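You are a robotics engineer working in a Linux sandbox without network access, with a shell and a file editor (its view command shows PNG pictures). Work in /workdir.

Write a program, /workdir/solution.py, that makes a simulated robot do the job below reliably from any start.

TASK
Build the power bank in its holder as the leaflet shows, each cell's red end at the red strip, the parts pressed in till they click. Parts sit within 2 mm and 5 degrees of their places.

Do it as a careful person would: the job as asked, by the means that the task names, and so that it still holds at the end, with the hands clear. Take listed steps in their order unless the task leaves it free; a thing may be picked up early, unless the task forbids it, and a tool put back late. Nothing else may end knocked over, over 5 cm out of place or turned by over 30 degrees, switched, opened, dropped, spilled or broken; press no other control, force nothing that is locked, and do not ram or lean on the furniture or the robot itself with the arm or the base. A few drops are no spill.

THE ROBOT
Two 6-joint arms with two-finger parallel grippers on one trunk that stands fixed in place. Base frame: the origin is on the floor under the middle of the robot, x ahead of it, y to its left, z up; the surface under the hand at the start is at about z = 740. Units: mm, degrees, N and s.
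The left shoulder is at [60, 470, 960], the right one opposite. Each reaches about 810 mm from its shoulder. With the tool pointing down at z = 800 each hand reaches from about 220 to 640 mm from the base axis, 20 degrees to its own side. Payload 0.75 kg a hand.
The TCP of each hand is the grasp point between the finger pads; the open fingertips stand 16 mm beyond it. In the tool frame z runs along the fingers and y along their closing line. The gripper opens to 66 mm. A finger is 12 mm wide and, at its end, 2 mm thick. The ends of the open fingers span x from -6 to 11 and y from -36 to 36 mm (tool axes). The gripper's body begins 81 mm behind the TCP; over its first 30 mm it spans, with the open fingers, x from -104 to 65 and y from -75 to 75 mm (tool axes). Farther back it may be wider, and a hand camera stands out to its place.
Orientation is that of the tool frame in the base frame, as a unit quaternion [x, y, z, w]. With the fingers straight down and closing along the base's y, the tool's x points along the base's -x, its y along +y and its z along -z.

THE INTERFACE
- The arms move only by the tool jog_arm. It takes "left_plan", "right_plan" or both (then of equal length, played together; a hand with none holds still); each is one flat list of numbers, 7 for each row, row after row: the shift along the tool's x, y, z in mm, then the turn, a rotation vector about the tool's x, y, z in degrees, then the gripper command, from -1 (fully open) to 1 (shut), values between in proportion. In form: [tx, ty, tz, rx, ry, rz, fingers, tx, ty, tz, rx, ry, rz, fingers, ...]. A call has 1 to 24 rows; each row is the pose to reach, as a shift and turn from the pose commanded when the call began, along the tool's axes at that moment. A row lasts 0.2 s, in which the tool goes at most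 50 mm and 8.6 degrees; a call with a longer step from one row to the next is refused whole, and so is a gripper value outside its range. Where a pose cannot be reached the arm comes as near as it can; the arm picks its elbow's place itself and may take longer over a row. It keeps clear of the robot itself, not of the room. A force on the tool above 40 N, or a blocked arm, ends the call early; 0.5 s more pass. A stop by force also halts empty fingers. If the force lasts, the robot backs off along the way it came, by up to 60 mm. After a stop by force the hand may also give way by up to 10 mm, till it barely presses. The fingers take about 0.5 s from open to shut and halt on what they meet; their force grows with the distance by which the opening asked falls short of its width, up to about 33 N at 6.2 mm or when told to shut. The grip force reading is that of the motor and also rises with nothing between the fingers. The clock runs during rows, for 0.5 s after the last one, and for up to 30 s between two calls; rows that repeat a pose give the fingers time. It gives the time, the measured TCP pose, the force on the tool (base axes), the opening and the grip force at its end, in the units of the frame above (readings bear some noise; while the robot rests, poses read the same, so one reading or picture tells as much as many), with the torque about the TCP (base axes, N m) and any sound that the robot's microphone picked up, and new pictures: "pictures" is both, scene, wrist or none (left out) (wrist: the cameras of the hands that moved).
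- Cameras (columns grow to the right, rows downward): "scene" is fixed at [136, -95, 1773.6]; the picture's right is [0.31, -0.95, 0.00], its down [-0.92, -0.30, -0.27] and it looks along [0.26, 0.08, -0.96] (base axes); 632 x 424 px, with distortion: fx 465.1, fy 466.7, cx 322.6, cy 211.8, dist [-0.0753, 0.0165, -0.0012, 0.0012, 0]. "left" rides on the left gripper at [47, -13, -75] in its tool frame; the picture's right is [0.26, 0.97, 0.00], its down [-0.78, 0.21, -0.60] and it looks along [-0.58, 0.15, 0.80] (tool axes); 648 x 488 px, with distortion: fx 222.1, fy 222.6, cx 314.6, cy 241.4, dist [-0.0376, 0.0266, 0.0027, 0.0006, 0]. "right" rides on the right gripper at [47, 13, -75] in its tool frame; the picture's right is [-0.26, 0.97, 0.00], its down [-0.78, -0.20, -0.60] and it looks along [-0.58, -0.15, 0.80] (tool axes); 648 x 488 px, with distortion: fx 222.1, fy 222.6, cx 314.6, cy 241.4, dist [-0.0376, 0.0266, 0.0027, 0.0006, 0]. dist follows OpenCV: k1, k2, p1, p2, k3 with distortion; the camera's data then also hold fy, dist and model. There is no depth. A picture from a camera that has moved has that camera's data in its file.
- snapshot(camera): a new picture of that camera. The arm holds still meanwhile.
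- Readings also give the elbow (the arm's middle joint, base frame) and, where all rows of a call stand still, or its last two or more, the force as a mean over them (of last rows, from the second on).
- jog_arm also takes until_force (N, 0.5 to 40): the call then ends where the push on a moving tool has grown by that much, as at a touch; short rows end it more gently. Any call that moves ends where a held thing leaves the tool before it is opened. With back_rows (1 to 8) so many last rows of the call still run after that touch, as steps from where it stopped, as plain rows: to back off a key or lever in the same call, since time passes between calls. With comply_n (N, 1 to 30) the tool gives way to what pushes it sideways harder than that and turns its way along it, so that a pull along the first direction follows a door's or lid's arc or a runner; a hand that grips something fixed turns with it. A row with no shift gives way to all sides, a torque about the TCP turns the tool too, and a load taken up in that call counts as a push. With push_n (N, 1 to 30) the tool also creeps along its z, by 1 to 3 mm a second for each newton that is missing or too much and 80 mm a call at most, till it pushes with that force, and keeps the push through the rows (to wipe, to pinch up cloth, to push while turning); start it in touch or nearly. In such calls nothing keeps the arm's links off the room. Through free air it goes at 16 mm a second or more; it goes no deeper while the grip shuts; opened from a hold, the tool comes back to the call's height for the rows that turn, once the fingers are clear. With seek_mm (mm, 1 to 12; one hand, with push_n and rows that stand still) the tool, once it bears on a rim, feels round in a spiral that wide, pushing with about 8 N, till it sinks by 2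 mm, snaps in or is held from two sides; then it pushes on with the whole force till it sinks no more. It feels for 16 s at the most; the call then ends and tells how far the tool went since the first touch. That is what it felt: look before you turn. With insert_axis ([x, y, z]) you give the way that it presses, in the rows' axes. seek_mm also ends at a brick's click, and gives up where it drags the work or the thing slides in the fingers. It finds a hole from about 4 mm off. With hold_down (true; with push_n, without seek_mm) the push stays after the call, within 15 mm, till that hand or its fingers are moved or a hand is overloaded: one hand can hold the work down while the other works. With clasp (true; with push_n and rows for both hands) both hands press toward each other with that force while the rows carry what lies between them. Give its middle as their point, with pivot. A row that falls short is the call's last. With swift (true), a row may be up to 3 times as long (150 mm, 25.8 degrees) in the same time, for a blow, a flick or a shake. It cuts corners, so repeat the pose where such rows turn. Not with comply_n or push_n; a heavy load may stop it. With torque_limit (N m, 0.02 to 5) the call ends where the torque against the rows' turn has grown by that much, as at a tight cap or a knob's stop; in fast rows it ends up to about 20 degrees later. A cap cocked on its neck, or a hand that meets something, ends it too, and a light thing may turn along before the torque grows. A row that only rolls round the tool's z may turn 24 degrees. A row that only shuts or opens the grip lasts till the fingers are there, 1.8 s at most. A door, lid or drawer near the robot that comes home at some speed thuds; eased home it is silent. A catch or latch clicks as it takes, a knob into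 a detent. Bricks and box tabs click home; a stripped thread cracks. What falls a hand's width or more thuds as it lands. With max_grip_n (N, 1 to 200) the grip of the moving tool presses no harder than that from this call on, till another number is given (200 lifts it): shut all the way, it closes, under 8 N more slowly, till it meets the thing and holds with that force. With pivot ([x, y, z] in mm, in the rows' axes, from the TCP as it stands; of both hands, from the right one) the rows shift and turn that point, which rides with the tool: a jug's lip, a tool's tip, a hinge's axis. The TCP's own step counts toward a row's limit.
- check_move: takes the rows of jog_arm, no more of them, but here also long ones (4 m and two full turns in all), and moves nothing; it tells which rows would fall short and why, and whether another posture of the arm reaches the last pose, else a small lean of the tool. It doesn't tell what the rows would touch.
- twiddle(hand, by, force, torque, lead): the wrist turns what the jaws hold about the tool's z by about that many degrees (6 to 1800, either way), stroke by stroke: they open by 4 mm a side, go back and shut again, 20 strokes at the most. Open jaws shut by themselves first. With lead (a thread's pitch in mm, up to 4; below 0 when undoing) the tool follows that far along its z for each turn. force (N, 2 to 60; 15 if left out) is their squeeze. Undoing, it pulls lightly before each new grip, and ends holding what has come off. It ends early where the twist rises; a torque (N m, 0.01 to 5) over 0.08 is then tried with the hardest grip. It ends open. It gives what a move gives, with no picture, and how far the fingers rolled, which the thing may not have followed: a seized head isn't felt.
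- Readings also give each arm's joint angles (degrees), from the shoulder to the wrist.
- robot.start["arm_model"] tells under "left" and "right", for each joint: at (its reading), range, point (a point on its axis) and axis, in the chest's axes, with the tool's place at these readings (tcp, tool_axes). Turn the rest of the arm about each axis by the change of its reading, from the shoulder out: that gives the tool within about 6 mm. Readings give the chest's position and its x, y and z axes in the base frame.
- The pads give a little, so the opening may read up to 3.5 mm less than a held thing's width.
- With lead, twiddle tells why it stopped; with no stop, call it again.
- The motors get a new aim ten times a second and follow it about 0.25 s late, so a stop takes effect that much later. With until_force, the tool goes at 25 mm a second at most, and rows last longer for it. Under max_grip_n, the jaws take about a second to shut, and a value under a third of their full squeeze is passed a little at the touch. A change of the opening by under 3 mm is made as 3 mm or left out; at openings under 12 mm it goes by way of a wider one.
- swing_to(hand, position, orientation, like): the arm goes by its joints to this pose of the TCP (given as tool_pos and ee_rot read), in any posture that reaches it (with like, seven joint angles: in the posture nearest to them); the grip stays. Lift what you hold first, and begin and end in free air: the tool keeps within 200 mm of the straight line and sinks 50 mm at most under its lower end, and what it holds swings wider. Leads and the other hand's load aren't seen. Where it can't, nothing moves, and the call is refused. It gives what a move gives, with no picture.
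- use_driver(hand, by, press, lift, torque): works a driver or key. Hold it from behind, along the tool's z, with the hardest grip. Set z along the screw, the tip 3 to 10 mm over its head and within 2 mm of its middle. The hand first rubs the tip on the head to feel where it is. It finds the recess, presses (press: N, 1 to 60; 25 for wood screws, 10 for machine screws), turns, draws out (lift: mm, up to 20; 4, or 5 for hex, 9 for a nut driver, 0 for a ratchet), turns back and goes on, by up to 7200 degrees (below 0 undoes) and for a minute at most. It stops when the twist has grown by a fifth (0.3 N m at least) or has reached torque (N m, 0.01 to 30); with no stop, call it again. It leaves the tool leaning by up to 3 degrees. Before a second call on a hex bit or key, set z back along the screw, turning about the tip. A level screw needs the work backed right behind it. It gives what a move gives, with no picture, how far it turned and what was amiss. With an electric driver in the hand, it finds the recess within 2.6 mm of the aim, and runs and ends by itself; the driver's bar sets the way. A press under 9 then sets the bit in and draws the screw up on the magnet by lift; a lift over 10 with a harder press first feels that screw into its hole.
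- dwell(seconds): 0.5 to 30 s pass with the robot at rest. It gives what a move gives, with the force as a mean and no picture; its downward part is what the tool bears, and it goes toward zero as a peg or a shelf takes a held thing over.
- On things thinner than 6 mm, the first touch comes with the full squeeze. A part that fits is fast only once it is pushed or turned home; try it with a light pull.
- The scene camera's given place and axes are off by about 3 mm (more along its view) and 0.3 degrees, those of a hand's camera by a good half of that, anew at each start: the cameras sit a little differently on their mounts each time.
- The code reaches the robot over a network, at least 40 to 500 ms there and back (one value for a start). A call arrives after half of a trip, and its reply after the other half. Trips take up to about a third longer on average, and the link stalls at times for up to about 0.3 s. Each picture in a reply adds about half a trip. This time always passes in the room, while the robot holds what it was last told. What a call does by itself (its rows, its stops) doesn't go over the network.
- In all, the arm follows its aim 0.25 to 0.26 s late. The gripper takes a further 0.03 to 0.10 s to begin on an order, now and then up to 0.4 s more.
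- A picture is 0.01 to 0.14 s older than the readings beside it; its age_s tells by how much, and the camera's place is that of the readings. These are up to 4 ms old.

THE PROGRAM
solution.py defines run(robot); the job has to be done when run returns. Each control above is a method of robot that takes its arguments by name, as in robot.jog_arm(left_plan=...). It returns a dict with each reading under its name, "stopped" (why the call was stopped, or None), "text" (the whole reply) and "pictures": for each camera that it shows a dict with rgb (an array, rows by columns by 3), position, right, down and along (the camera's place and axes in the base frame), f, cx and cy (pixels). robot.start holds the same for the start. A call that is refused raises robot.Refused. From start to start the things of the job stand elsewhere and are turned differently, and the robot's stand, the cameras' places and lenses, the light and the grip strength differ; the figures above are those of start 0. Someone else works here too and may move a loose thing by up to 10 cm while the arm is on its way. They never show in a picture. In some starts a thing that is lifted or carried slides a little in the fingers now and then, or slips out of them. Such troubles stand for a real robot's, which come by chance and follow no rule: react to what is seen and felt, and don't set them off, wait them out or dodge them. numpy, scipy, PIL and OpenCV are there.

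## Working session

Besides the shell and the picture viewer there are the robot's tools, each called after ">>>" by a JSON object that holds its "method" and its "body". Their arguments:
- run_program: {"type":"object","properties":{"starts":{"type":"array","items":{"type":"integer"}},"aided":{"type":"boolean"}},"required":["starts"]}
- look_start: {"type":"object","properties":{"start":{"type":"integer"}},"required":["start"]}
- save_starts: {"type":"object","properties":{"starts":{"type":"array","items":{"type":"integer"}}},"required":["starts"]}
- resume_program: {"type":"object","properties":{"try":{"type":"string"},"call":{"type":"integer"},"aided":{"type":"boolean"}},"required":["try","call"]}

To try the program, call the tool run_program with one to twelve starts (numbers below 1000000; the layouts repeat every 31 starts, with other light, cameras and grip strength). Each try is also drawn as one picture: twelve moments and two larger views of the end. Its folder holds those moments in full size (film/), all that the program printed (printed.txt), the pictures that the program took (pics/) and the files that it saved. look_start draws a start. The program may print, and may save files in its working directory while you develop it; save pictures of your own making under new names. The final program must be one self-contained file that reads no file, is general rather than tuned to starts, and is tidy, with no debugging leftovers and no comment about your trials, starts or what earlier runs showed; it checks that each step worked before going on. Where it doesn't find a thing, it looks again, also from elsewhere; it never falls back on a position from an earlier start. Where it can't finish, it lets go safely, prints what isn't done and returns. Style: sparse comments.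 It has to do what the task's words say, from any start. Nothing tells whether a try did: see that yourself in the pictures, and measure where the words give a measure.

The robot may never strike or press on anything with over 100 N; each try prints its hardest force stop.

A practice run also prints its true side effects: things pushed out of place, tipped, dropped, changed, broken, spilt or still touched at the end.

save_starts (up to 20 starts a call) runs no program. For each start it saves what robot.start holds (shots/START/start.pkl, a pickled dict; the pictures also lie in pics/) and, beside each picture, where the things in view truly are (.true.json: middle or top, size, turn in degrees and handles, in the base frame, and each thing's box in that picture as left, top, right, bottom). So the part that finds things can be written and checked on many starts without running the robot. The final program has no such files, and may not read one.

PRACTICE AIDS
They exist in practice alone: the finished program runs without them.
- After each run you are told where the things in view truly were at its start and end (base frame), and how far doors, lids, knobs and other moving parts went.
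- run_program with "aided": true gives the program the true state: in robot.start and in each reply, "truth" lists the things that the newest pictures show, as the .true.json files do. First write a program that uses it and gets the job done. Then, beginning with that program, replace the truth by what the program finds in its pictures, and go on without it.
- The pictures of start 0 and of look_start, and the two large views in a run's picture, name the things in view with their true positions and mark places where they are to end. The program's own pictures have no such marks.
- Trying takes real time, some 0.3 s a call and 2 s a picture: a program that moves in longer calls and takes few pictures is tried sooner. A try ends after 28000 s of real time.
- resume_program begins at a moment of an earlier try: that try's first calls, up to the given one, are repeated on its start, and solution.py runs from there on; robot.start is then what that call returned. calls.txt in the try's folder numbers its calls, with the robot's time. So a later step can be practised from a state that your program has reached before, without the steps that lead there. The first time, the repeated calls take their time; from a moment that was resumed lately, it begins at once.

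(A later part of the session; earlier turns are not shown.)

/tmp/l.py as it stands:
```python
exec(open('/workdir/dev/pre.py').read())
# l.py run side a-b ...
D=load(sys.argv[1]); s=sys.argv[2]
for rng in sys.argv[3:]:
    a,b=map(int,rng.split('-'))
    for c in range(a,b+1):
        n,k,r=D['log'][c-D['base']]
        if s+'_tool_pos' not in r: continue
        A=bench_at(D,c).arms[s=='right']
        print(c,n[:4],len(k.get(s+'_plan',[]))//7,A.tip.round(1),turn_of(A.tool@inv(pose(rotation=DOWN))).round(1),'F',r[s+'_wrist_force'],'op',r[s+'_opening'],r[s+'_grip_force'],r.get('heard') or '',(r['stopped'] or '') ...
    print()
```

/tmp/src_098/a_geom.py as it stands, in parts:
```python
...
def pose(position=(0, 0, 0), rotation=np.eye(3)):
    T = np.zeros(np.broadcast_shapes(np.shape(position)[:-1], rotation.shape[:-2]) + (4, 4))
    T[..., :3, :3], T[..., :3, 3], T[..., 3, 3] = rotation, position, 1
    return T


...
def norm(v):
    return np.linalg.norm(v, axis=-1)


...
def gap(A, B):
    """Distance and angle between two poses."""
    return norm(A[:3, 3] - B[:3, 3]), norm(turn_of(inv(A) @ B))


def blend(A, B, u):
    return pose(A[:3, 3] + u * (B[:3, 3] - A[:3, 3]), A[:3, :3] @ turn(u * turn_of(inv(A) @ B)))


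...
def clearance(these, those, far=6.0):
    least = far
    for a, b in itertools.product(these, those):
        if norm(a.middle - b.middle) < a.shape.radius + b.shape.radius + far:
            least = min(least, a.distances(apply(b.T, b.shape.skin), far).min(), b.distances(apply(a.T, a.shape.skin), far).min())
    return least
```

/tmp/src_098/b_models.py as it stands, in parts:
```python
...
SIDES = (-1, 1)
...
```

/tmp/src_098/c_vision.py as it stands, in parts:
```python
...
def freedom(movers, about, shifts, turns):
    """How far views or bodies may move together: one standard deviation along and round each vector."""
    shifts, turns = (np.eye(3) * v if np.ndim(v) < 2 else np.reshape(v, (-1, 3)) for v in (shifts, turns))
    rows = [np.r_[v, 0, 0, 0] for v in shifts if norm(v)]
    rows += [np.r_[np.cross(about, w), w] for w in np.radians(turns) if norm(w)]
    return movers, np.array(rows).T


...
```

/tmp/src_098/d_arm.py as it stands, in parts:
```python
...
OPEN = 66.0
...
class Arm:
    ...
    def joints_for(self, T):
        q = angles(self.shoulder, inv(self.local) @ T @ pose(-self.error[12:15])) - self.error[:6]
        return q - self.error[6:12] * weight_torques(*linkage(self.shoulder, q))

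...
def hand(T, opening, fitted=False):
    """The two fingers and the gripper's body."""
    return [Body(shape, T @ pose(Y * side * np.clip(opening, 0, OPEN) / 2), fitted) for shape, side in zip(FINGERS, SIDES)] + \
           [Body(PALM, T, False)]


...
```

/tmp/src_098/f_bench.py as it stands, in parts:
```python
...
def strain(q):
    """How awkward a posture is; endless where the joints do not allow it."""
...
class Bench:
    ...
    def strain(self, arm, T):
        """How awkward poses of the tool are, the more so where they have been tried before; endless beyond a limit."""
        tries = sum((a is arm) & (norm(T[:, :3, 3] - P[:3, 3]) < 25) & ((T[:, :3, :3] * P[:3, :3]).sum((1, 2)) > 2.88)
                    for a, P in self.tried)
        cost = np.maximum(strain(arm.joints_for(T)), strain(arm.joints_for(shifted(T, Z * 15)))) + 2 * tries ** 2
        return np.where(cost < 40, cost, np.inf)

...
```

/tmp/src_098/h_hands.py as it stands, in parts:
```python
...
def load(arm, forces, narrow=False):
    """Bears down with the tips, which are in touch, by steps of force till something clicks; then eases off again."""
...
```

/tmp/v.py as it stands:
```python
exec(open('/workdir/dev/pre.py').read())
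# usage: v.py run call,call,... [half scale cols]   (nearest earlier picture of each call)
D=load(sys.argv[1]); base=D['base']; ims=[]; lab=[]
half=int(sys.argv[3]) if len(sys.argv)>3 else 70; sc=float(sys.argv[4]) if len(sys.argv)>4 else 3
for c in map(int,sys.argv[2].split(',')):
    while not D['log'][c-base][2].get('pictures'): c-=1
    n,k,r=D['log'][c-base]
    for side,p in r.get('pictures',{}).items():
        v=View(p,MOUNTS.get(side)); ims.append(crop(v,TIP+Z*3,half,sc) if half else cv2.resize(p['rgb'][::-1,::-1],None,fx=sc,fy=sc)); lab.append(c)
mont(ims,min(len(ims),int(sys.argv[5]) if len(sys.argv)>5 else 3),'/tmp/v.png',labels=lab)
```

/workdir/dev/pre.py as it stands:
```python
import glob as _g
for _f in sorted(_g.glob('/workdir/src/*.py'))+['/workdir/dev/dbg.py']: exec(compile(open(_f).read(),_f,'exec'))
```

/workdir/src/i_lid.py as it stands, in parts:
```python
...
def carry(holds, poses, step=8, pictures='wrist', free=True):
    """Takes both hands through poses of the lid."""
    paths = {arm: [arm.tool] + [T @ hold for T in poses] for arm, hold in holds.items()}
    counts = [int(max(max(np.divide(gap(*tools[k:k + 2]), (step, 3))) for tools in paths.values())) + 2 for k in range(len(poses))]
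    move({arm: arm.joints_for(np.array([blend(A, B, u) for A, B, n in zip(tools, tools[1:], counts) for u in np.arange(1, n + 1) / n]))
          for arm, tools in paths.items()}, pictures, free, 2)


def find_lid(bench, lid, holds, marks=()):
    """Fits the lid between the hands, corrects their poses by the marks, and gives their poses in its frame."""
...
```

```bash
cd /workdir && ./e <<'EOF'
sub(I, "    for tilt, lean, flip in itertools.product(range(16, 48, 4), range(-24, 25, 4), SIDES):",
       "    for tilt, lean, flip, up in itertools.product(range(16, 48, 4), range(-24, 25, 4), SIDES, (0, 3)):")
sub(I, "pose((0, 92 * arm.sign, 6) - R", "pose((0, 92 * arm.sign, 6 + up) - R")
sub(I, """        options.append((strain(arm.joints_for(places @ T)).max() + (lean / 10) ** 2 + ((tilt - 15) / 15) ** 2 + (x[0] < 0), T))
    for cost, T in sorted(options, key=lambda option: option[0]):
        hands = [hand(P @ T, OPEN) for P in places]
        if np.isfinite(cost) and all(clearance(h[2:], around) > 5 and clearance(h[:2], around) > 1 for h in hands):
            return T
""", """        cost = strain(arm.joints_for(places @ T)).max() + (lean / 10) ** 2 + ((tilt - 15) / 15) ** 2 + (x[0] < 0) + 3 * up
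        options += [(cost, T)] * bool(np.isfinite(cost))
    for room, (_, T) in itertools.product((1, -2), sorted(options, key=lambda option: option[0])):
        if all(clearance(h[2:], around) > room + 4 and clearance(h[:2], around) > room for h in (hand(P @ T, OPEN) for P in places)):
            return T
""")
sub(I, """    \"\"\"Takes both hands through poses of the lid.\"\"\"
""", """    \"\"\"Takes both hands through poses of the lid; their push turns with it.\"\"\"
    for arm in holds:
        arm.push = -poses[-1][:3, 1] * arm.sign * norm(arm.push)
""")
sub(I, "freedom([view], arm.tip, 0.9, 0.3) for view, arm in zip(views, bench.arms)]", "freedom([view], arm.tip, 0.6, 0.2) for view, arm in zip(views, bench.arms)]")
sub(I, "freedom(views + [lid], lid.middle, 2, 0.6)]", "freedom(views + [lid], lid.middle, (2, 2, 0), (0, 0, 0.6))]")
sub(I, """    holds = find_lid(bench, lid, holds)
    carry(holds, [above], 10)
""", """    for u in np.linspace(0, 1, int(gap(raised, above)[1] / 8) + 2)[1:]:
        holds = find_lid(bench, lid, holds)
        carry(holds, [blend(raised, above, u)], 10)
""")
EOF
python /tmp/l.py 106_start344 left 742-751; grep -n "clasp_for\|def carry\|find_lid" dev/trace.py | cut -c1-200; ./mk r5 "sts=[('106_start340',672),('106_start340',696),('106_start344',714)],steps=[13],loud=1,fails=3,withdraw=1"
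```

```text
742 jog_ 6 [506.9  41.7 791.1] [-11.6 -25.9 -43.1] F [-8.6, 9.2, 2.9] op 0.0 25.7  
743 jog_ 6 [510.7  42.7 785.4] [-10.7 -26.8 -42.5] F [-1.9, 2.9, 1.8] op 0.0 26.2  
744 jog_ 3 [509.1  43.6 784.4] [-10.6 -26.4 -42.6] F [10.8, -9.9, -5.5] op 0.0 26.0  
745 jog_ 3 [508.9  43.2 785.4] [-10.6 -26.3 -42.5] F [-1.3, 0.6, -4.4] op 0.0 25.6  
746 jog_ 3 [509.4  42.1 785.7] [-10.8 -26.8 -42.8] F [9.6, -9.3, -4.3] op 0.0 25.6  
747 jog_ 6 [510.2  40.9 782.8] [-11.  -27.  -42.6] F [-6.2, 5.9, 3.4] op 0.0 26.0  
748 jog_ 4 [508.   42.9 782.2] [-10.7 -26.3 -42.7] F [8.4, -6.4, -2.2] op 0.0 26.5  
749 jog_ 15 [508.3  41.5 783. ] [-10.8 -26.1 -42.8] F [-5.7, 5.6, 0.8] op 0.0 0.0  stopped in row 4 (left hand): the force 
750 jog_ 8 [512.5  38.7 836.3] [-11.5 -27.4 -42.2] F [0.2, -1.0, -6.1] op 0.0 0.0  
751 swin 0 [512.4  37.7 835.4] [-10.7 -27.7 -41.6] F [-1.0, 0.0, -0.9] op 0.0 0.0  

77:traced('find_lid',_fl)
78:traced('clasp_for',lambda r,c,b,a,l,p:say(1,' clasp',a.side,r[:3,2].round(2),r[:3,0].round(2),strain(a.joints_for(p@r)).round(1)))
```

>>> {"method": "resume_program", "body": {"try": "106_start340", "call": 672, "aided": true}}

```text
start 340: the program ran to its end; ended at 1722 s after 52 calls; force stops 1, the hardest at 40 N; side effects: none; picture: runs/107_start340/film.png
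truly, at the start (base frame, mm): red contact strip middle [630.0, 251.0, 754.0], turned -90.0 degrees; white contact strip middle [584.0, 251.0, 754.0], turned -90.0 degrees; protection board middle [587.0, -197.0, 754.0], turned -91.0 degrees; round cell middle [390.0, 446.0, 749.0], turned 76.0 degrees; round cell middle [349.0, 236.0, 753.0], turned 139.0 degrees; round cell middle [366.0, 136.0, 749.0], turned -88.0 degrees; round cell middle [461.0, 312.0, 755.0], turned 3.0 degrees; round cell middle [544.0, 264.0, 755.0], turned 169.0 degrees; round cell middle [463.0, 203.0, 756.0], turned -104.0 degrees; charger board middle [558.0, -280.0, 759.0], turned -95.0 degrees; charge gauge middle [642.0, 64.0, 745.0], turned -98.0 degrees; power button middle [611.0, -154.0, 750.0], turned 72.0 degrees; torch module middle [611.0, -97.0, 745.0], turned -49.0 degrees; upper shell middle [375.0, 5.0, 767.0], turned -125.0 degrees; thumb nut middle [450.0, 395.0, 758.0], turned -90.0 degrees; rubber cushion middle [498.0, 395.0, 755.0], turned -90.0 degrees
truly, at the end (base frame, mm): upper shell middle [535.0, 15.0, 773.0], turned -90.0 degrees; thumb nut middle [450.0, 495.0, 758.0], turned -90.0 degrees; thumb nut middle [450.0, 445.0, 758.0], turned -90.0 degrees; thumb nut middle [450.0, 395.0, 758.0], turned -90.0 degrees; rubber cushion middle [498.0, 445.0, 755.0], turned -90.0 degrees; rubber cushion middle [498.0, 395.0, 755.0], turned -90.0 degrees; stop peg middle [542.0, 495.0, 760.0], turned -90.0 degrees; stop peg middle [542.0, 445.0, 760.0], turned -90.0 degrees; stop peg middle [542.0, 395.0, 760.0], turned -90.0 degrees; parts board middle [540.0, 470.0, 748.0], turned -90.0 degrees; cross bar middle [585.0, 470.0, 759.0], turned 0.0 degrees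; cross bar middle [629.0, 470.0, 759.0], turned 0.0 degrees; parts board middle [511.0, 251.0, 746.0], turned -90.0 degrees; clamp base middle [525.0, 695.0, 770.0], turned -90.0 degrees; parts board middle [513.0, -231.0, 747.0], turned -91.0 degrees
673 EXAMINE lid True [376.3   6.2 764.2] z[ 0.   -0.02  1.  ] h-35 true [375   5 767] t0 y-125 760-773
673  clasp left [ 0.07 -0.34 -0.94] [-1.    0.   -0.07] [0.1 0.1 0.1 0.1 0.1 0.1 0.1 0.2 0.1]
673  clasp right [ 0.06  0.41 -0.91] [ 1.   -0.    0.07] [0.5 0.  0.  0.  0.  0.1 0.1 0.6 0.5]
682  lid [-160.4   -8.5   -8.3] [  0.8   0.3 -35.3] sh 0.75 0.00 [-1.  60.6 17.4] [ -2.  -61.1  20. ] true [376   6 767] t0 y-125 760-773
683  lid [-163.2   -8.7   23.5] [ -0.3   0.3 -34.6] sh 0.79 0.00 [-1.8 60.5 17. ] [ -1.8 -61.3  20.4] true [373   7 798] t1 y-125 790-807
684  lid [-130.2   -8.1   26.9] [  0.4  -0.  -28.5] sh 0.67 0.00 [-1.8 60.5 16.5] [ -2.  -61.2  20.3] true [406   7 801] t1 y-119 794-809
685  lid [-96.1  -5.3  29.9] [ -0.8  -0.3 -21.2] sh 0.70 0.00 [-0.3 60.4 14.7] [ -2.2 -61.4  20.6] true [440  10 804] t2 y-112 794-814
686  lid [-65.3  -4.3  27.9] [ -0.5   0.2 -14.4] sh 0.67 0.00 [-0.2 60.4 14.7] [ -2.6 -61.5  20.7] true [471  11 802] t2 y-105 793-811
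687  lid [-31.2  -2.1  27.4] [-0.7  0.1 -7.7] sh 0.78 0.00 [-1.5 60.1 15.5] [ -2.6 -61.6  20.9] true [504  13 802] t2 y-98 793-811
688  lid [ 0.8 -0.4 30. ] [-1.3  0.4 -0.1] sh 0.89 0.75 [-1.3 60.  15.3] [ -3.  -61.6  20.6] true [535  15 804] t1 y-90 795-812
689  lid [ 2.1  1.5 17.6] [-0.7 -0.1  0.4] sh 0.86 0.69 [-1.3 60.  15.4] [ -2.7 -61.7  20.9] true [536  17 791] t1 y-90 784-799
690  lid [-0.5  1.3  6.7] [-0.5 -0.2  0.1] sh 0.91 0.79 [-1.2 59.9 15.2] [ -2.6 -61.8  21.1] true [534  16 780] t1 y-90 773-788
691  lid [-0.3  0.3  0.4] [-0.6  0.6  0.4] sh 0.90 0.77 [-2.1 59.9 14.5] [ -2.7 -62.   21.4] true [534  15 774] t0 y-90 767-781
695  overhang [ 0.  -1.1  0.5] [-0.6 -1.1  1.1] 0.98 true [534  14 774] t0 y-90 767-781
706  wiped 1.0 -1
707  overhang [-0.7 -0.2  0.7] [ 0.5 -0.2  0.7] 0.98 true [535  16 774] t0 y-91 767-781
719  load True 4 [-0.3 -0.5 -1. ] [13.9, -13.0, 29.2] 
720 DONE lid
steps li720 | clicks 11 calls 724 cpu 9
```

>>> {"method": "resume_program", "body": {"try": "106_start340", "call": 696, "aided": true}}

```text
start 340: the program ran to its end; ended at 1774 s after 39 calls; force stops 0; side effects: none; picture: runs/108_start340/film.png
truly, at the start (base frame, mm): red contact strip middle [630.0, 251.0, 754.0], turned -90.0 degrees; white contact strip middle [584.0, 251.0, 754.0], turned -90.0 degrees; protection board middle [587.0, -197.0, 754.0], turned -91.0 degrees; round cell middle [390.0, 446.0, 749.0], turned 76.0 degrees; round cell middle [349.0, 236.0, 753.0], turned 139.0 degrees; round cell middle [366.0, 136.0, 749.0], turned -88.0 degrees; round cell middle [461.0, 312.0, 755.0], turned 3.0 degrees; round cell middle [544.0, 264.0, 755.0], turned 169.0 degrees; round cell middle [463.0, 203.0, 756.0], turned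 -104.0 degrees; charger board middle [558.0, -280.0, 759.0], turned -95.0 degrees; charge gauge middle [642.0, 64.0, 745.0], turned -98.0 degrees; power button middle [611.0, -154.0, 750.0], turned 72.0 degrees; torch module middle [611.0, -97.0, 745.0], turned -49.0 degrees; upper shell middle [375.0, 5.0, 767.0], turned -125.0 degrees; thumb nut middle [450.0, 395.0, 758.0], turned -90.0 degrees; rubber cushion middle [498.0, 395.0, 755.0], turned -90.0 degrees
truly, at the end (base frame, mm): upper shell middle [535.0, 15.0, 773.0], turned -90.0 degrees; thumb nut middle [450.0, 495.0, 758.0], turned -90.0 degrees; thumb nut middle [450.0, 445.0, 758.0], turned -90.0 degrees; thumb nut middle [450.0, 395.0, 758.0], turned -90.0 degrees; rubber cushion middle [498.0, 445.0, 755.0], turned -90.0 degrees; rubber cushion middle [498.0, 395.0, 755.0], turned -90.0 degrees; stop peg middle [542.0, 495.0, 760.0], turned -90.0 degrees; stop peg middle [542.0, 445.0, 760.0], turned -90.0 degrees; stop peg middle [542.0, 395.0, 760.0], turned -90.0 degrees; parts board middle [540.0, 470.0, 748.0], turned -90.0 degrees; cross bar middle [585.0, 470.0, 759.0], turned 0.0 degrees; cross bar middle [629.0, 470.0, 759.0], turned 0.0 degrees; parts board middle [511.0, 251.0, 746.0], turned -90.0 degrees; clamp base middle [525.0, 695.0, 770.0], turned -90.0 degrees; parts board middle [513.0, -231.0, 747.0], turned -91.0 degrees
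697 EXAMINE lid True [508.1  24.7 768.1] z[-0.13  0.02  0.99] h-6 true [507  25 774] t13 y-96 759-790
697  clasp left [ 0.13 -0.28 -0.95] [ 0.99 -0.    0.14] [0.  0.  0.  0.  0.  0.  0.  0.1 0. ]
697  clasp right [ 0.13  0.41 -0.9 ] [ 0.99 -0.    0.14] [0.  0.  0.1 0.1 0.1 0.1 0.1 0.1 0.1]
706  lid [-29.1   8.3  -4.4] [-0.7 -7.8 -7.2] sh 0.77 0.00 [-0.9 59.8 15. ] [  0.9 -61.2  21.2] true [506  26 774] t14 y-97 758-790
707  lid [-29.6   8.2  25.7] [ 0.2 -0.5 -6.3] sh 0.77 0.00 [-1.7 60.  14.9] [  0.6 -61.1  20.9] true [503  26 804] t7 y-96 793-815
708  lid [ 4.3  2.6 29.8] [-0.8 -0.6 -0.7] sh 0.79 0.40 [-1.  59.7 14. ] [ -0.  -60.9  20.1] true [531  20 810] t6 y-91 798-822
709  lid [ 0.9  1.  16.2] [-0.3  0.7  0.3] sh 0.88 0.53 [-1.1 59.6 14.7] [  0.2 -61.7  21.1] true [529  17 796] t5 y-90 786-807
710  lid [-0.9 -0.1 10.9] [ 0.2 -1.1  0.2] sh 0.88 0.41 [-1.3 59.7 14.7] [  0.3 -61.6  21. ] true [530  15 789] t6 y-90 778-800
711  lid [-1.5 -1.5  8. ] [ 0.2 -1.8  0.2] sh 0.85 0.67 [-1.6 59.6 14.8] [  0.4 -61.2  20.6] true [531  14 784] t5 y-90 773-794
712  lid [-1.5 -0.8  7.3] [ 0.  -1.4 -0.1] sh 0.86 0.78 [-1.6 59.7 14.7] [  0.4 -61.   20.1] true [532  14 781] t3 y-90 772-790
713  lid [-1.1  0.5  6.4] [-0.1 -0.9  0.1] sh 0.87 0.78 [-1.6 59.6 14.9] [  0.8 -61.   20.2] true [533  16 780] t2 y-90 771-789
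714  lid [-0.1 -0.1  0.5] [-0.3  0.6  0. ] sh 0.82 0.81 [-1.8 59.3 15. ] [  0.1 -61.1  20.2] true [534  15 774] t1 y-90 767-782
718  overhang [ 0.7 -0.6  1.2] [-0.2 -0.6  1.2] 0.97 true [535  15 774] t0 y-90 767-781
730  load True 3 [ 0.2 -0.2 -1.1] [16.1, -14.1, 26.5] 
731 DONE lid
steps li731 | clicks 11 calls 735 cpu 9
```

```bash
cd /workdir && python - <<'EOF'
import pickle
D=pickle.load(open('runs/107_start340/log.pkl','rb'))
print([(i+D['base'],r['stopped'][:50]) for i,(n,k,r) in enumerate(D['log']) if r.get('stopped')])
EOF
rm -rf /tmp/src_108; cp -r src /tmp/src_108; ./mk r1 "loud=0,fails=20"
```

```text
[]
```

>>> {"method": "run_program", "body": {"starts": [345,346,347,348,349,350], "aided": true}}

```text
start 345: the program ran to its end; ended at 1327 s after 552 calls; force stops 0; side effects: none; picture: runs/109_start345/film.png
truly, at the start (base frame, mm): red contact strip middle [578.0, 300.0, 754.0], turned -90.0 degrees; white contact strip middle [532.0, 300.0, 754.0], turned -90.0 degrees; protection board middle [516.0, -135.0, 754.0], turned -88.0 degrees; round cell middle [331.0, 357.0, 757.0], turned -126.0 degrees; round cell middle [270.0, 395.0, 749.0], turned 2.0 degrees; round cell middle [296.0, 255.0, 753.0], turned -65.0 degrees; round cell middle [489.0, 370.0, 756.0], turned -39.0 degrees; round cell middle [453.0, 300.0, 755.0], turned -90.0 degrees; round cell middle [435.0, 203.0, 754.0], turned 168.0 degrees; charger board middle [493.0, -219.0, 759.0], turned -91.0 degrees; charge gauge middle [390.0, 98.0, 745.0], turned 4.0 degrees; power button middle [583.0, -81.0, 744.0], turned -124.0 degrees; torch module middle [370.0, -163.0, 751.0], turned 30.0 degrees; upper shell middle [312.0, 98.0, 767.0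], turned -92.0 degrees; lower shell middle [485.0, 65.0, 762.0], turned -90.0 degrees; parts board middle [446.0, -173.0, 747.0], turned -88.0 degrees
truly, at the end (base frame, mm): upper shell middle [485.0, 65.0, 773.0], turned -90.0 degrees; thumb nut middle [400.0, 495.0, 758.0], turned -90.0 degrees; thumb nut middle [400.0, 445.0, 758.0], turned -90.0 degrees; thumb nut middle [400.0, 545.0, 758.0], turned -90.0 degrees; rubber cushion middle [448.0, 495.0, 755.0], turned -90.0 degrees; rubber cushion middle [448.0, 445.0, 755.0], turned -90.0 degrees; stop peg middle [492.0, 495.0, 760.0], turned -90.0 degrees; stop peg middle [492.0, 445.0, 760.0], turned -90.0 degrees; rubber cushion middle [448.0, 545.0, 755.0], turned -90.0 degrees; stop peg middle [492.0, 545.0, 760.0], turned -90.0 degrees; thumb nut middle [400.0, 595.0, 758.0], turned -90.0 degrees; parts board middle [490.0, 520.0, 748.0], turned -90.0 degrees; rubber cushion middle [448.0, 595.0, 755.0], turned -90.0 degrees; cross bar middle [535.0, 520.0, 759.0], turned 0.0 degrees; stop peg middle [492.0, 595.0, 760.0], turned -90.0 degrees; cross bar middle [579.0, 520.0, 759.0], turned 0.0 degrees
The power bank is built.
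steps ch73 to105 ga151 bu195 gu235 re276 wh308 ce344 ce379 ce413 ce448 ce476 ce508 li548 | clicks 11 calls 552 cpu 99

start 346: the program ran to its end; ended at 1590 s after 661 calls; force stops 4, the hardest at 44 N; side effects: none; picture: runs/109_start346/film.png
truly, at the start (base frame, mm): red contact strip middle [573.0, 317.0, 754.0], turned -89.0 degrees; white contact strip middle [527.0, 316.0, 754.0], turned -89.0 degrees; protection board middle [504.0, -122.0, 754.0], turned -86.0 degrees; round cell middle [315.0, 386.0, 755.0], turned 179.0 degrees; round cell middle [350.0, 314.0, 755.0], turned 91.0 degrees; round cell middle [409.0, 204.0, 752.0], turned -9.0 degrees; round cell middle [447.0, 369.0, 755.0], turned -89.0 degrees; round cell middle [448.0, 315.0, 755.0], turned -89.0 degrees; round cell middle [449.0, 261.0, 755.0], turned 91.0 degrees; charger board middle [483.0, -207.0, 759.0], turned -89.0 degrees; charge gauge middle [357.0, -254.0, 751.0], turned -84.0 degrees; power button middle [379.0, 144.0, 744.0], turned -172.0 degrees; torch module middle [570.0, -54.0, 745.0], turned 115.0 degrees; upper shell middle [299.0, 108.0, 767.0], turned -95.0 degrees; lower shell middle [485.0, 65.0, 762.0], turned -90.0 degrees; parts board middle [434.0, -163.0, 747.0], turned -86.0 degrees
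truly, at the end (base frame, mm): upper shell middle [485.0, 65.0, 773.0], turned -90.0 degrees; thumb nut middle [400.0, 445.0, 758.0], turned -90.0 degrees; thumb nut middle [400.0, 495.0, 758.0], turned -90.0 degrees; thumb nut middle [400.0, 545.0, 758.0], turned -90.0 degrees; rubber cushion middle [448.0, 445.0, 755.0], turned -90.0 degrees; rubber cushion middle [448.0, 495.0, 755.0], turned -90.0 degrees; stop peg middle [492.0, 445.0, 760.0], turned -90.0 degrees; stop peg middle [492.0, 495.0, 760.0], turned -90.0 degrees; rubber cushion middle [448.0, 545.0, 755.0], turned -90.0 degrees; stop peg middle [492.0, 545.0, 760.0], turned -90.0 degrees; thumb nut middle [400.0, 595.0, 758.0], turned -90.0 degrees; parts board middle [490.0, 520.0, 748.0], turned -90.0 degrees; rubber cushion middle [448.0, 595.0, 755.0], turned -90.0 degrees; cross bar middle [535.0, 520.0, 759.0], turned 0.0 degrees; stop peg middle [492.0, 595.0, 760.0], turned -90.0 degrees; parts board middle [455.0, 315.0, 746.0], turned -89.0 degrees
264 SETBACK in seat the button does not go in
The power bank is built.
steps ch88 to139 ga189 bu301 gu346 re382 wh419 ce451 ce482 ce514 ce551 ce579 ce614 li657 | clicks 11 calls 661 cpu 114

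start 347: the program ran to its end; ended at 1914 s after 761 calls; force stops 3, the hardest at 42 N; side effects: none; picture: runs/109_start347/film.png
truly, at the start (base frame, mm): red contact strip middle [648.0, 206.0, 754.0], turned -86.0 degrees; white contact strip middle [602.0, 203.0, 754.0], turned -86.0 degrees; protection board middle [611.0, -220.0, 754.0], turned -84.0 degrees; round cell middle [413.0, 305.0, 749.0], turned 101.0 degrees; round cell middle [335.0, 213.0, 749.0], turned 5.0 degrees; round cell middle [413.0, 151.0, 757.0], turned -136.0 degrees; round cell middle [520.0, 253.0, 755.0], turned -86.0 degrees; round cell middle [523.0, 199.0, 755.0], turned -86.0 degrees; round cell middle [559.0, 113.0, 755.0], turned -176.0 degrees; charger board middle [592.0, -305.0, 759.0], turned -88.0 degrees; charge gauge middle [458.0, 20.0, 745.0], turned 123.0 degrees; power button middle [599.0, -340.0, 750.0], turned 76.0 degrees; torch module middle [457.0, -202.0, 751.0], turned 28.0 degrees; upper shell middle [353.0, -16.0, 767.0], turned -87.0 degrees; parts board middle [530.0, 199.0, 746.0], turned -86.0 degrees; thumb nut middle [450.0, 345.0, 758.0], turned -90.0 degrees
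truly, at the end (base frame, mm): upper shell middle [535.0, -35.0, 773.0], turned -90.0 degrees; thumb nut middle [450.0, 495.0, 758.0], turned -90.0 degrees; thumb nut middle [450.0, 445.0, 758.0], turned -90.0 degrees; thumb nut middle [450.0, 395.0, 758.0], turned -90.0 degrees; rubber cushion middle [498.0, 495.0, 755.0], turned -90.0 degrees; rubber cushion middle [498.0, 445.0, 755.0], turned -90.0 degrees; thumb nut middle [450.0, 345.0, 758.0], turned -90.0 degrees; rubber cushion middle [498.0, 395.0, 755.0], turned -90.0 degrees; stop peg middle [542.0, 495.0, 760.0], turned -90.0 degrees; stop peg middle [542.0, 445.0, 760.0], turned -90.0 degrees; stop peg middle [542.0, 395.0, 760.0], turned -90.0 degrees; rubber cushion middle [498.0, 345.0, 755.0], turned -90.0 degrees; parts board middle [540.0, 420.0, 748.0], turned -90.0 degrees; stop peg middle [542.0, 345.0, 760.0], turned -90.0 degrees; cross bar middle [585.0, 420.0, 759.0], turned 0.0 degrees; clamp base middle [525.0, 645.0, 770.0], turned -90.0 degrees
245 SETBACK in seat the button does not go in
The power bank is built.
steps ch78 to104 ga168 bu293 gu331 re403 wh444 ce501 ce559 ce600 ce649 ce678 ce713 li757 | clicks 11 calls 761 cpu 124

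start 348: the program ran to its end; ended at 935 s after 362 calls; force stops 1, the hardest at 40 N; side effects: none; picture: runs/109_start348/film.png
truly, at the start (base frame, mm): red contact strip middle [639.0, 203.0, 754.0], turned -91.0 degrees; white contact strip middle [593.0, 204.0, 754.0], turned -91.0 degrees; protection board middle [524.0, -246.0, 754.0], turned -108.0 degrees; round cell middle [322.0, 182.0, 749.0], turned -146.0 degrees; round cell middle [416.0, 207.0, 755.0], turned 89.0 degrees; round cell middle [416.0, 124.0, 755.0], turned 104.0 degrees; round cell middle [515.0, 259.0, 755.0], turned -91.0 degrees; round cell middle [514.0, 205.0, 755.0], turned -91.0 degrees; round cell middle [530.0, 100.0, 752.0], turned 130.0 degrees; charger board middle [473.0, -317.0, 759.0], turned -111.0 degrees; charge gauge middle [505.0, -202.0, 751.0], turned 168.0 degrees; power button middle [387.0, -320.0, 750.0], turned -144.0 degrees; torch module middle [332.0, 20.0, 745.0], turned -50.0 degrees; upper shell middle [420.0, -23.0, 767.0], turned -81.0 degrees; thumb nut middle [450.0, 345.0, 758.0], turned -90.0 degrees; parts board middle [420.0, -23.0, 756.0], turned -79.0 degrees
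truly, at the end (base frame, mm): red contact strip middle [628.0, 209.0, 751.0], turned -92.0 degrees; white contact strip middle [593.0, 204.0, 754.0], turned -91.0 degrees; protection board middle [536.0, -85.0, 767.0], turned -180.0 degrees; round cell middle [322.0, 182.0, 749.0], turned -146.0 degrees; round cell middle [416.0, 207.0, 755.0], turned 89.0 degrees; round cell middle [416.0, 124.0, 755.0], turned 104.0 degrees; round cell middle [515.0, 259.0, 755.0], turned -91.0 degrees; round cell middle [514.0, 205.0, 755.0], turned -91.0 degrees; round cell middle [530.0, 100.0, 752.0], turned 130.0 degrees; charger board middle [535.0, -107.0, 762.0], turned -90.0 degrees; charge gauge middle [535.0, -99.0, 768.0], turned -89.0 degrees; power button middle [510.0, -100.0, 768.0], turned -119.0 degrees; torch module middle [561.0, -111.0, 767.0], turned 91.0 degrees; upper shell middle [420.0, -23.0, 767.0], turned -81.0 degrees; thumb nut middle [450.0, 495.0, 758.0], turned -90.0 degrees; thumb nut middle [450.0, 445.0, 758.0], turned -90.0 degrees
76 SETBACK in pick a pose is out of reach
242 SETBACK in seat the button does not go in
347 SETBACK in pick stopped in row 8 (left hand): the held thing left the tool; the commanded pose is now the measured one
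Stopped, since there is no way to take the red strip to its place.
Not put in: red strip, white strip, cell, cell, cell, cell, cell, cell, lid.
steps ch72 to126 ga167 bu299 gu337 | clicks 4 calls 362 cpu 84

start 349: the program ran to its end; ended at 1745 s after 762 calls; force stops 3, the hardest at 45 N; side effects: none; picture: runs/109_start349/film.png
truly, at the start (base frame, mm): red contact strip middle [628.0, 200.0, 754.0], turned -90.0 degrees; white contact strip middle [582.0, 200.0, 754.0], turned -90.0 degrees; protection board middle [595.0, -254.0, 754.0], turned -95.0 degrees; round cell middle [334.0, 251.0, 752.0], turned -127.0 degrees; round cell middle [405.0, 200.0, 755.0], turned 90.0 degrees; round cell middle [334.0, 157.0, 749.0], turned -27.0 degrees; round cell middle [503.0, 254.0, 755.0], turned -90.0 degrees; round cell middle [503.0, 200.0, 755.0], turned -90.0 degrees; round cell middle [515.0, 112.0, 755.0], turned 27.0 degrees; charger board middle [561.0, -335.0, 759.0], turned -99.0 degrees; charge gauge middle [362.0, -150.0, 745.0], turned -149.0 degrees; power button middle [425.0, 23.0, 744.0], turned -166.0 degrees; torch module middle [640.0, -108.0, 745.0], turned 40.0 degrees; upper shell middle [348.0, -18.0, 767.0], turned -98.0 degrees; lower shell middle [535.0, -35.0, 762.0], turned -90.0 degrees; parts board middle [521.0, -283.0, 747.0], turned -95.0 degrees
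truly, at the end (base frame, mm): upper shell middle [535.0, -35.0, 773.0], turned -90.0 degrees; thumb nut middle [450.0, 495.0, 758.0], turned -90.0 degrees; thumb nut middle [450.0, 445.0, 758.0], turned -90.0 degrees; thumb nut middle [450.0, 395.0, 758.0], turned -90.0 degrees; rubber cushion middle [498.0, 495.0, 755.0], turned -90.0 degrees; rubber cushion middle [498.0, 445.0, 755.0], turned -90.0 degrees; thumb nut middle [450.0, 345.0, 758.0], turned -90.0 degrees; rubber cushion middle [498.0, 395.0, 755.0], turned -90.0 degrees; stop peg middle [542.0, 495.0, 760.0], turned -90.0 degrees; stop peg middle [542.0, 445.0, 760.0], turned -90.0 degrees; stop peg middle [542.0, 395.0, 760.0], turned -90.0 degrees; rubber cushion middle [498.0, 345.0, 755.0], turned -90.0 degrees; parts board middle [540.0, 420.0, 748.0], turned -90.0 degrees; stop peg middle [542.0, 345.0, 760.0], turned -90.0 degrees; cross bar middle [585.0, 420.0, 759.0], turned 0.0 degrees; clamp base middle [525.0, 645.0, 770.0], turned -90.0 degrees
279 SETBACK in seat the button does not go in
The power bank is built.
steps ch77 to126 ga201 bu330 gu369 re427 wh488 ce539 ce588 ce627 ce662 ce694 ce724 li758 | clicks 11 calls 762 cpu 120

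start 350: the program ran to its end; ended at 1700 s after 727 calls; force stops 3, the hardest at 44 N; side effects: none; picture: runs/109_start350/film.png
truly, at the start (base frame, mm): red contact strip middle [577.0, 188.0, 754.0], turned -88.0 degrees; white contact strip middle [532.0, 186.0, 754.0], turned -88.0 degrees; protection board middle [546.0, -247.0, 754.0], turned -91.0 degrees; round cell middle [278.0, 281.0, 749.0], turned -27.0 degrees; round cell middle [292.0, 143.0, 753.0], turned -104.0 degrees; round cell middle [322.0, 35.0, 749.0], turned 91.0 degrees; round cell middle [450.0, 237.0, 755.0], turned -88.0 degrees; round cell middle [452.0, 183.0, 755.0], turned -88.0 degrees; round cell middle [513.0, 143.0, 755.0], turned -155.0 degrees; charger board middle [517.0, -329.0, 759.0], turned -95.0 degrees; charge gauge middle [432.0, -317.0, 751.0], turned -137.0 degrees; power button middle [391.0, 8.0, 744.0], turned -147.0 degrees; torch module middle [411.0, -58.0, 745.0], turned 167.0 degrees; upper shell middle [317.0, -59.0, 767.0], turned -87.0 degrees; lower shell middle [485.0, -35.0, 762.0], turned -90.0 degrees; parts board middle [459.0, 183.0, 746.0], turned -88.0 degrees
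truly, at the end (base frame, mm): upper shell middle [485.0, -35.0, 773.0], turned -90.0 degrees; thumb nut middle [400.0, 495.0, 758.0], turned -90.0 degrees; thumb nut middle [400.0, 445.0, 758.0], turned -90.0 degrees; thumb nut middle [400.0, 395.0, 758.0], turned -90.0 degrees; rubber cushion middle [448.0, 495.0, 755.0], turned -90.0 degrees; rubber cushion middle [448.0, 445.0, 755.0], turned -90.0 degrees; stop peg middle [492.0, 495.0, 760.0], turned -90.0 degrees; stop peg middle [492.0, 445.0, 760.0], turned -90.0 degrees; rubber cushion middle [448.0, 395.0, 755.0], turned -90.0 degrees; stop peg middle [492.0, 395.0, 760.0], turned -90.0 degrees; thumb nut middle [400.0, 345.0, 758.0], turned -90.0 degrees; parts board middle [490.0, 420.0, 748.0], turned -90.0 degrees; rubber cushion middle [448.0, 345.0, 755.0], turned -90.0 degrees; cross bar middle [535.0, 420.0, 759.0], turned 0.0 degrees; stop peg middle [492.0, 345.0, 760.0], turned -90.0 degrees; cross bar middle [579.0, 420.0, 759.0], turned 0.0 degrees
122  in place gauge False 0.53 true [ 432 -317  751] t90 y-135 746-757
278 SETBACK in seat the button does not go in
658 SHOVE True [75.  4. -3.]
The power bank is built.
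steps ch69 to121 ga205 bu326 gu363 re407 wh446 ce497 ce548 ce584 ce616 ce647 ce692 li723 | clicks 11 calls 727 cpu 171
```

```bash
cd /workdir; awk '$1>=337' runs/109_start348/trace.txt | cut -c1-200; cat src/g_plan.py; grep -n "strip" src/b_models.py src/e_parts.py | cut -c1-220
```

```text
337  look [-0.08 -0.59 -0.81] 131
337  in place guard True 0.71 true [536 -85 767] t0 y-180 758-775
337 DONE guard
339  look [ 0.59 -0.02 -0.8 ] 138
339 EXAMINE red strip True [644.7 203.4 755.8] z[0. 0. 1.] h89 true [639 203 754] t0 y-91 746-763
339 PLAN red strip pick:l/24@-56L5 pass:l/24@-56 seat:r/40@44
340  refit [ 0.3 -0.4 -0. ] [-0.  0. -0.] sc 0.80 sh 0.72 [645.  203.1 755.8] z[0. 0. 1.] h-91 true [639 203 754] t0 y-91 746-763
341  refit [-0.4 -0.  -0. ] [-0.  0.  0.] sc 0.86 sh 0.74 [644.6 203.  755.8] z[0. 0. 1.] h-91 true [639 203 754] t0 y-91 746-763
347 SETBACK in pick stopped in row 8 (left hand): the held thing left the tool; the commanded pose is now the measured one
353  look [ 0.42  0.3  -0.86] 186
354  look [ 0.04 -0.27 -0.96] 189
354 STOCK short 1.06 [ 451 -258  748] | long  0.85 [527 204 746] | lid 1.17 [426 -23 766] | cell 1.19 [518 207 752] | cell 1.24 [422 125 756] | cell 1.22 [422 206 756] | cell 0.68 [519 259 753] | cell
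355  look [-0.01 -0.08 -1.  ] 136
355 EXAMINE red strip True [633.5 208.3 747.2] z[-1.    0.03 -0.  ] h-92 true [628 209 751] t113 y-92 746-756
355 PLAN red strip None
356  look [-0.02 -0.08 -1.  ] 140
356 EXAMINE red strip True [633.5 208.5 747.1] z[-1.    0.03 -0.  ] h-92 true [628 209 751] t113 y-92 746-756
356 PLAN red strip None
357  look [-0.02 -0.09 -1.  ] 139
357 EXAMINE red strip True [633.6 208.4 747.5] z[-1.    0.03 -0.  ] h-92 true [628 209 751] t113 y-92 746-756
357 PLAN red strip None
358  look [-0.02 -0.08 -1.  ] 139
358 EXAMINE red strip True [633.3 208.4 747.8] z[-1.    0.03 -0.  ] h-92 true [628 209 751] t113 y-92 746-756
358 PLAN red strip None


# ---------------------------------------------------------------- planning how a part gets to its place

LEG = 6.0
LEANS = np.array([0, -5, 5, -10, 10, -16, 16])


class Step:
    """One arm with one grip, and the pose of the part at which it is taken or left."""

    def __init__(self, what, arm, grip, width, T, lean=0, taker=None):
        self.what, self.arm, self.grip, self.width, self.T, self.lean, self.taker = what, arm, grip, width, T, lean, taker


def nosed(T, angle):
    """A pose with its far end tipped down."""
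    return turned(T, Y * angle, T[:3, 3])


def leaned(tools, angle):
    """Tool poses tipped sideways about their tips."""
    tips = apply(tools, TIP)
    R = Rotation.from_rotvec(unit(np.cross(Z, tools[..., :3, 1])).reshape(-1, 3) * angle, degrees=True).as_matrix()
    R = R.reshape(tools.shape[:-2] + (3, 3)) @ tools[..., :3, :3]
    return pose(tips - R @ TIP, R)


class Planner:
    """Finds the cheapest chain of grips, with rests on the lid and handovers in the air, from a part to its place."""

    def __init__(self, bench, part, seat):
        self.bench, self.part, kind = bench, part, part.kind
        self.grips, self.widths, own = kind.grips, kind.widths, kind.costs
        self.bearer = next((arm for arm in bench.arms if arm.held is part), None)
        if self.bearer:
            self.grips, self.widths = np.r_[self.grips, [inv(self.bearer.hold)]], np.r_[self.widths, self.bearer.width]
            own = np.r_[own, -3]
        lid, yaws = bench.named('lid'), range(0, 360, 20)
        rests = [resting(part.shape, lid.T @ flat(0, y, 0, yaw) @ rest, lid.T[2, 3] + 13) for y in (-30, 15, 55) for rest in kind.rests
                 for yaw in (yaws[:1] if part.name == 'button' and abs(rest[2, 2]) > 0.5 else yaws)
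                 if part.name != 'cell' or abs(np.sin(np.radians(yaw))) < 0.7]
        self.poses = np.array([part.T, nosed(seat, kind.nose / 2)] + rests)[:, None] @ part.symmetries
        tools = self.poses[:, :, None] @ self.grips
        floors = np.array([part.foot, TABLE] + [lid.T[2, 3] + 13] * len(rests))
        self.cost = np.stack([self.effort(arm, tools, floors[:, None, None]) for arm in bench.arms], 2)  # by pose, symmetry, arm and grip
        firsts = np.array([np.stack([self.effort(arm, leaned(tools[0], lean), part.foot) for arm in bench.arms], 1) +
                           abs(lean) / 2.5 + 20 * (kind.thin and abs(lean) > 12) for lean in LEANS])
        self.cost[0], self.leans = firsts.min(0), LEANS[firsts.argmin(0)]
        off_middle, too_flat = np.abs(apply(self.grips, TIP)[:, 0]), np.maximum(angle_between(tools[1, ..., :3, 2], -Z) - 45, 0)
        self.cost[1] = 2 * self.cost[1] + off_middle / 8 + 12 * (off_middle > 18) * (part.name == 'cell')
        self.cost[1] += (too_flat[:, None] / 3) ** 2 * kind.small
        self.cost += own
        self.checked, self.hop = set(), np.full((2, len(own), len(own)), np.inf)
        if kind.shape.radius > 30:
            self.weigh_handovers()

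    def weigh_handovers(self):
        """Finds the cost of passing the part from each grip of one hand to each grip of the other."""
        rolls = (-45, 0, 45) if self.part.kind.thin else (0,)
        self.airs = np.array([flat(x, y, 850, yaw) @ pose(rotation=turn(X * roll))
                              for x in (370, 430) for y in (-70, 0, 70) for yaw in range(0, 360, 30) for roll in rolls])
        self.air = np.array([self.effort(arm, self.airs[:, None] @ self.grips, TABLE) for arm in self.bench.arms])
        normals = np.array([turn(Y * a) @ X for a in range(-40, 41, 8)] + [unit(X + t * (Y - Z)) for t in np.arange(-2, 2.1, 0.25)])
        hands = [hand(grip, max(width + 9, 20)) for grip, width in zip(self.grips, self.widths)]
        spans = np.array([np.vstack([apply(b.T, b.shape.points) for b in bodies]) for bodies in hands]) @ normals.T
        apart = (spans.min(1)[:, None] - spans.max(1)).max(2)
        hop = functools.reduce(np.minimum, (left[:, None] + right for left, right in zip(*self.air)))
        hop += np.where(np.maximum(apart, apart.T) > 10, LEG, np.inf)
        self.hop = np.array([hop, hop.T])

    def effort(self, arm, tools, floor):
        """The cost of each pose of the tool, as far as that can be told without looking at the things around it."""
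        up = tools[..., 2, :]
        tips = np.min([up[..., :3] @ (x, 0, 16) for x in (-2.2, 7.7)], 0) + up[..., 3] - np.abs(up[..., 1]) * (self.widths / 2 + 6)
        palm = (up[..., :3] @ PALM.points.T).min(-1) + up[..., 3]
        ok = (tips > floor + 0.7) & (palm > TABLE + 16) & (up[..., 2] < -0.5)
        T, cost = tools[ok], np.full(ok.shape, np.inf)
        tilt = np.degrees(np.arccos(-T[:, 2, 2].clip(-1, 1)))
        slant = np.degrees(np.arccos(T[:, 2, :3] @ unit(arm.mount[:3, 3] - TIP)))
        cost[ok] = self.bench.strain(arm, T) + (tilt / 36) ** 2 + (slant / 55) ** 2 + \
            (T[:, 2, 1] / 0.25) ** 2 + np.maximum(TABLE + 30 - palm[ok], 0) / 8
        return cost

    def fits(self, k, s, a, g):
        """Checks a grip against the things around a pose and adds the cost of a tight fit; false if that is news."""
        if (k, s, a, g) in self.checked:
            return True
        T, around = leaned(self.poses[k, s] @ self.grips[g], self.leans[s, a, g] * (k == 0)), self.bench.obstacles(self.part)
        if k == 1:
            drop = drop_for(self.bench, self.part, T, self.widths[g], 3 * (g == len(self.part.kind.grips)))
            extra = np.inf if drop is None else drop / (4 if self.part.name == 'cell' else 1)
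            extra += (3 - clearance(hand(T, self.widths[g] + 5)[:2], around, 3)) ** 2 / 2 * self.part.kind.small
        else:
            bodies = [hand(shifted(T, Z * up), self.widths[g] + self.part.kind.room) for up in (0, 12)]
            room = min(min(clearance(b[:2], around), clearance(b[2:], around, 10) - 4) for b in bodies)
            extra = np.inf if room < 0.5 else (6 - room) ** 2 / 6
        self.checked.add((k, s, a, g))
        self.cost[k, s, a, g] += extra
        return extra < 0.3

    def plan(self):
        """The steps to the part's place, or None."""
        while True:
            cost = self.cost.min(1)
            holding = [cost[1]]
            for _ in range(3):
                lying = (cost[2:] + holding[-1]).min((1, 2), initial=np.inf)
                rested = (cost[2:] + lying[:, None, None] + LEG).min(0, initial=np.inf)
                holding.append(np.minimum.reduce([cost[1], rested, (self.hop + holding[-1][::-1, None]).min(2)]))
            steps, uses = [], []

            def use(what, k, a, g):
                s = self.cost[k, :, a, g].argmin()
                uses.append((k, s, a, g))
                lean = self.leans[s, a, g] * (k == 0)
                steps.append(Step(what, self.bench.arms[a], self.grips[g], self.widths[g], self.poses[k, s], lean))

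            def take(k, then):
                a, g = np.unravel_index((cost[k] + then).argmin(), then.shape)
                use('pick', k, a, g)
                return a, g
            a, g = (self.bench.arms.index(self.bearer), len(self.grips) - 1) if self.bearer else take(0, holding[-1])
            if not np.isfinite(holding[-1][a, g] + (0 if self.bearer else cost[0, a, g])):
                return None
            for then in holding[-2::-1]:
                rested = cost[2:, a, g] + (cost[2:] + then).min((1, 2), initial=np.inf) + LEG
                passed = self.hop[a, g] + then[1 - a]
                if cost[1, a, g] <= min(rested.min(initial=np.inf), passed.min()):
                    break
                if rested.min(initial=np.inf) < passed.min():
                    use('rest', rested.argmin() + 2, a, g)
                    a, g = take(rested.argmin() + 2, then)
                else:
                    h = passed.argmin()
                    T = self.airs[(self.air[a, :, g] + self.air[1 - a, :, h]).argmin()]
                    taker = Step('take', self.bench.arms[1 - a], self.grips[h], self.widths[h], T)
                    steps.append(Step('pass', self.bench.arms[a], self.grips[g], self.widths[g], T, taker=taker))
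                    a, g = 1 - a, h
            use('seat', 1, a, g)
            if all([self.fits(*u) for u in uses]):
                return steps


def drop_for(bench, part, T, width, more=0):
    """How far above its place a part has to be let go for the fingers to have room."""
    around = bench.obstacles(part)
    for drop in np.arange(0, part.kind.drop + more + 0.1, 1.0):
        bodies = hand(shifted(T, Z * drop), width + 2)
        if clearance(bodies[:2], around, 2) > 0.3 and clearance(bodies[2:], around) > 4:
            return drop
    return None
src/b_models.py:57:def strip_shape(colour):
src/b_models.py:96:          'red strip': strip_shape(RED), 'white strip': strip_shape(WHITE),
src/e_parts.py:71:    plate('red strip', RED, 2, STRIP_GRIPS), plate('white strip', WHITE, 2, STRIP_GRIPS),
src/e_parts.py:82:         'red strip': ('long tray', flat(118, 0, 6, 90)), 'white strip': ('long tray', flat(72, 0, 6, 90))}
src/e_parts.py:88:         ('red strip', flat(34.1, 20.7, FLOOR, 90)),
src/e_parts.py:89:         ('white strip', flat(-34.1, 20.7, FLOOR, 90)),
src/e_parts.py:213:    weights = (0.3, 0.8) if part.name == 'white strip' else (1, 0.5)  # in shade it has the colour of its tray
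src/e_parts.py:271:    found = [p for p in found if p.score > 0.5 + 0.2 * kind.small and share(p) > (0.55 if name == 'white strip' else 0.25)]
```

```bash
cd /workdir && python /tmp/v.py 109_start348 349,353,355 0 1 3
```

```text
(no output)
```

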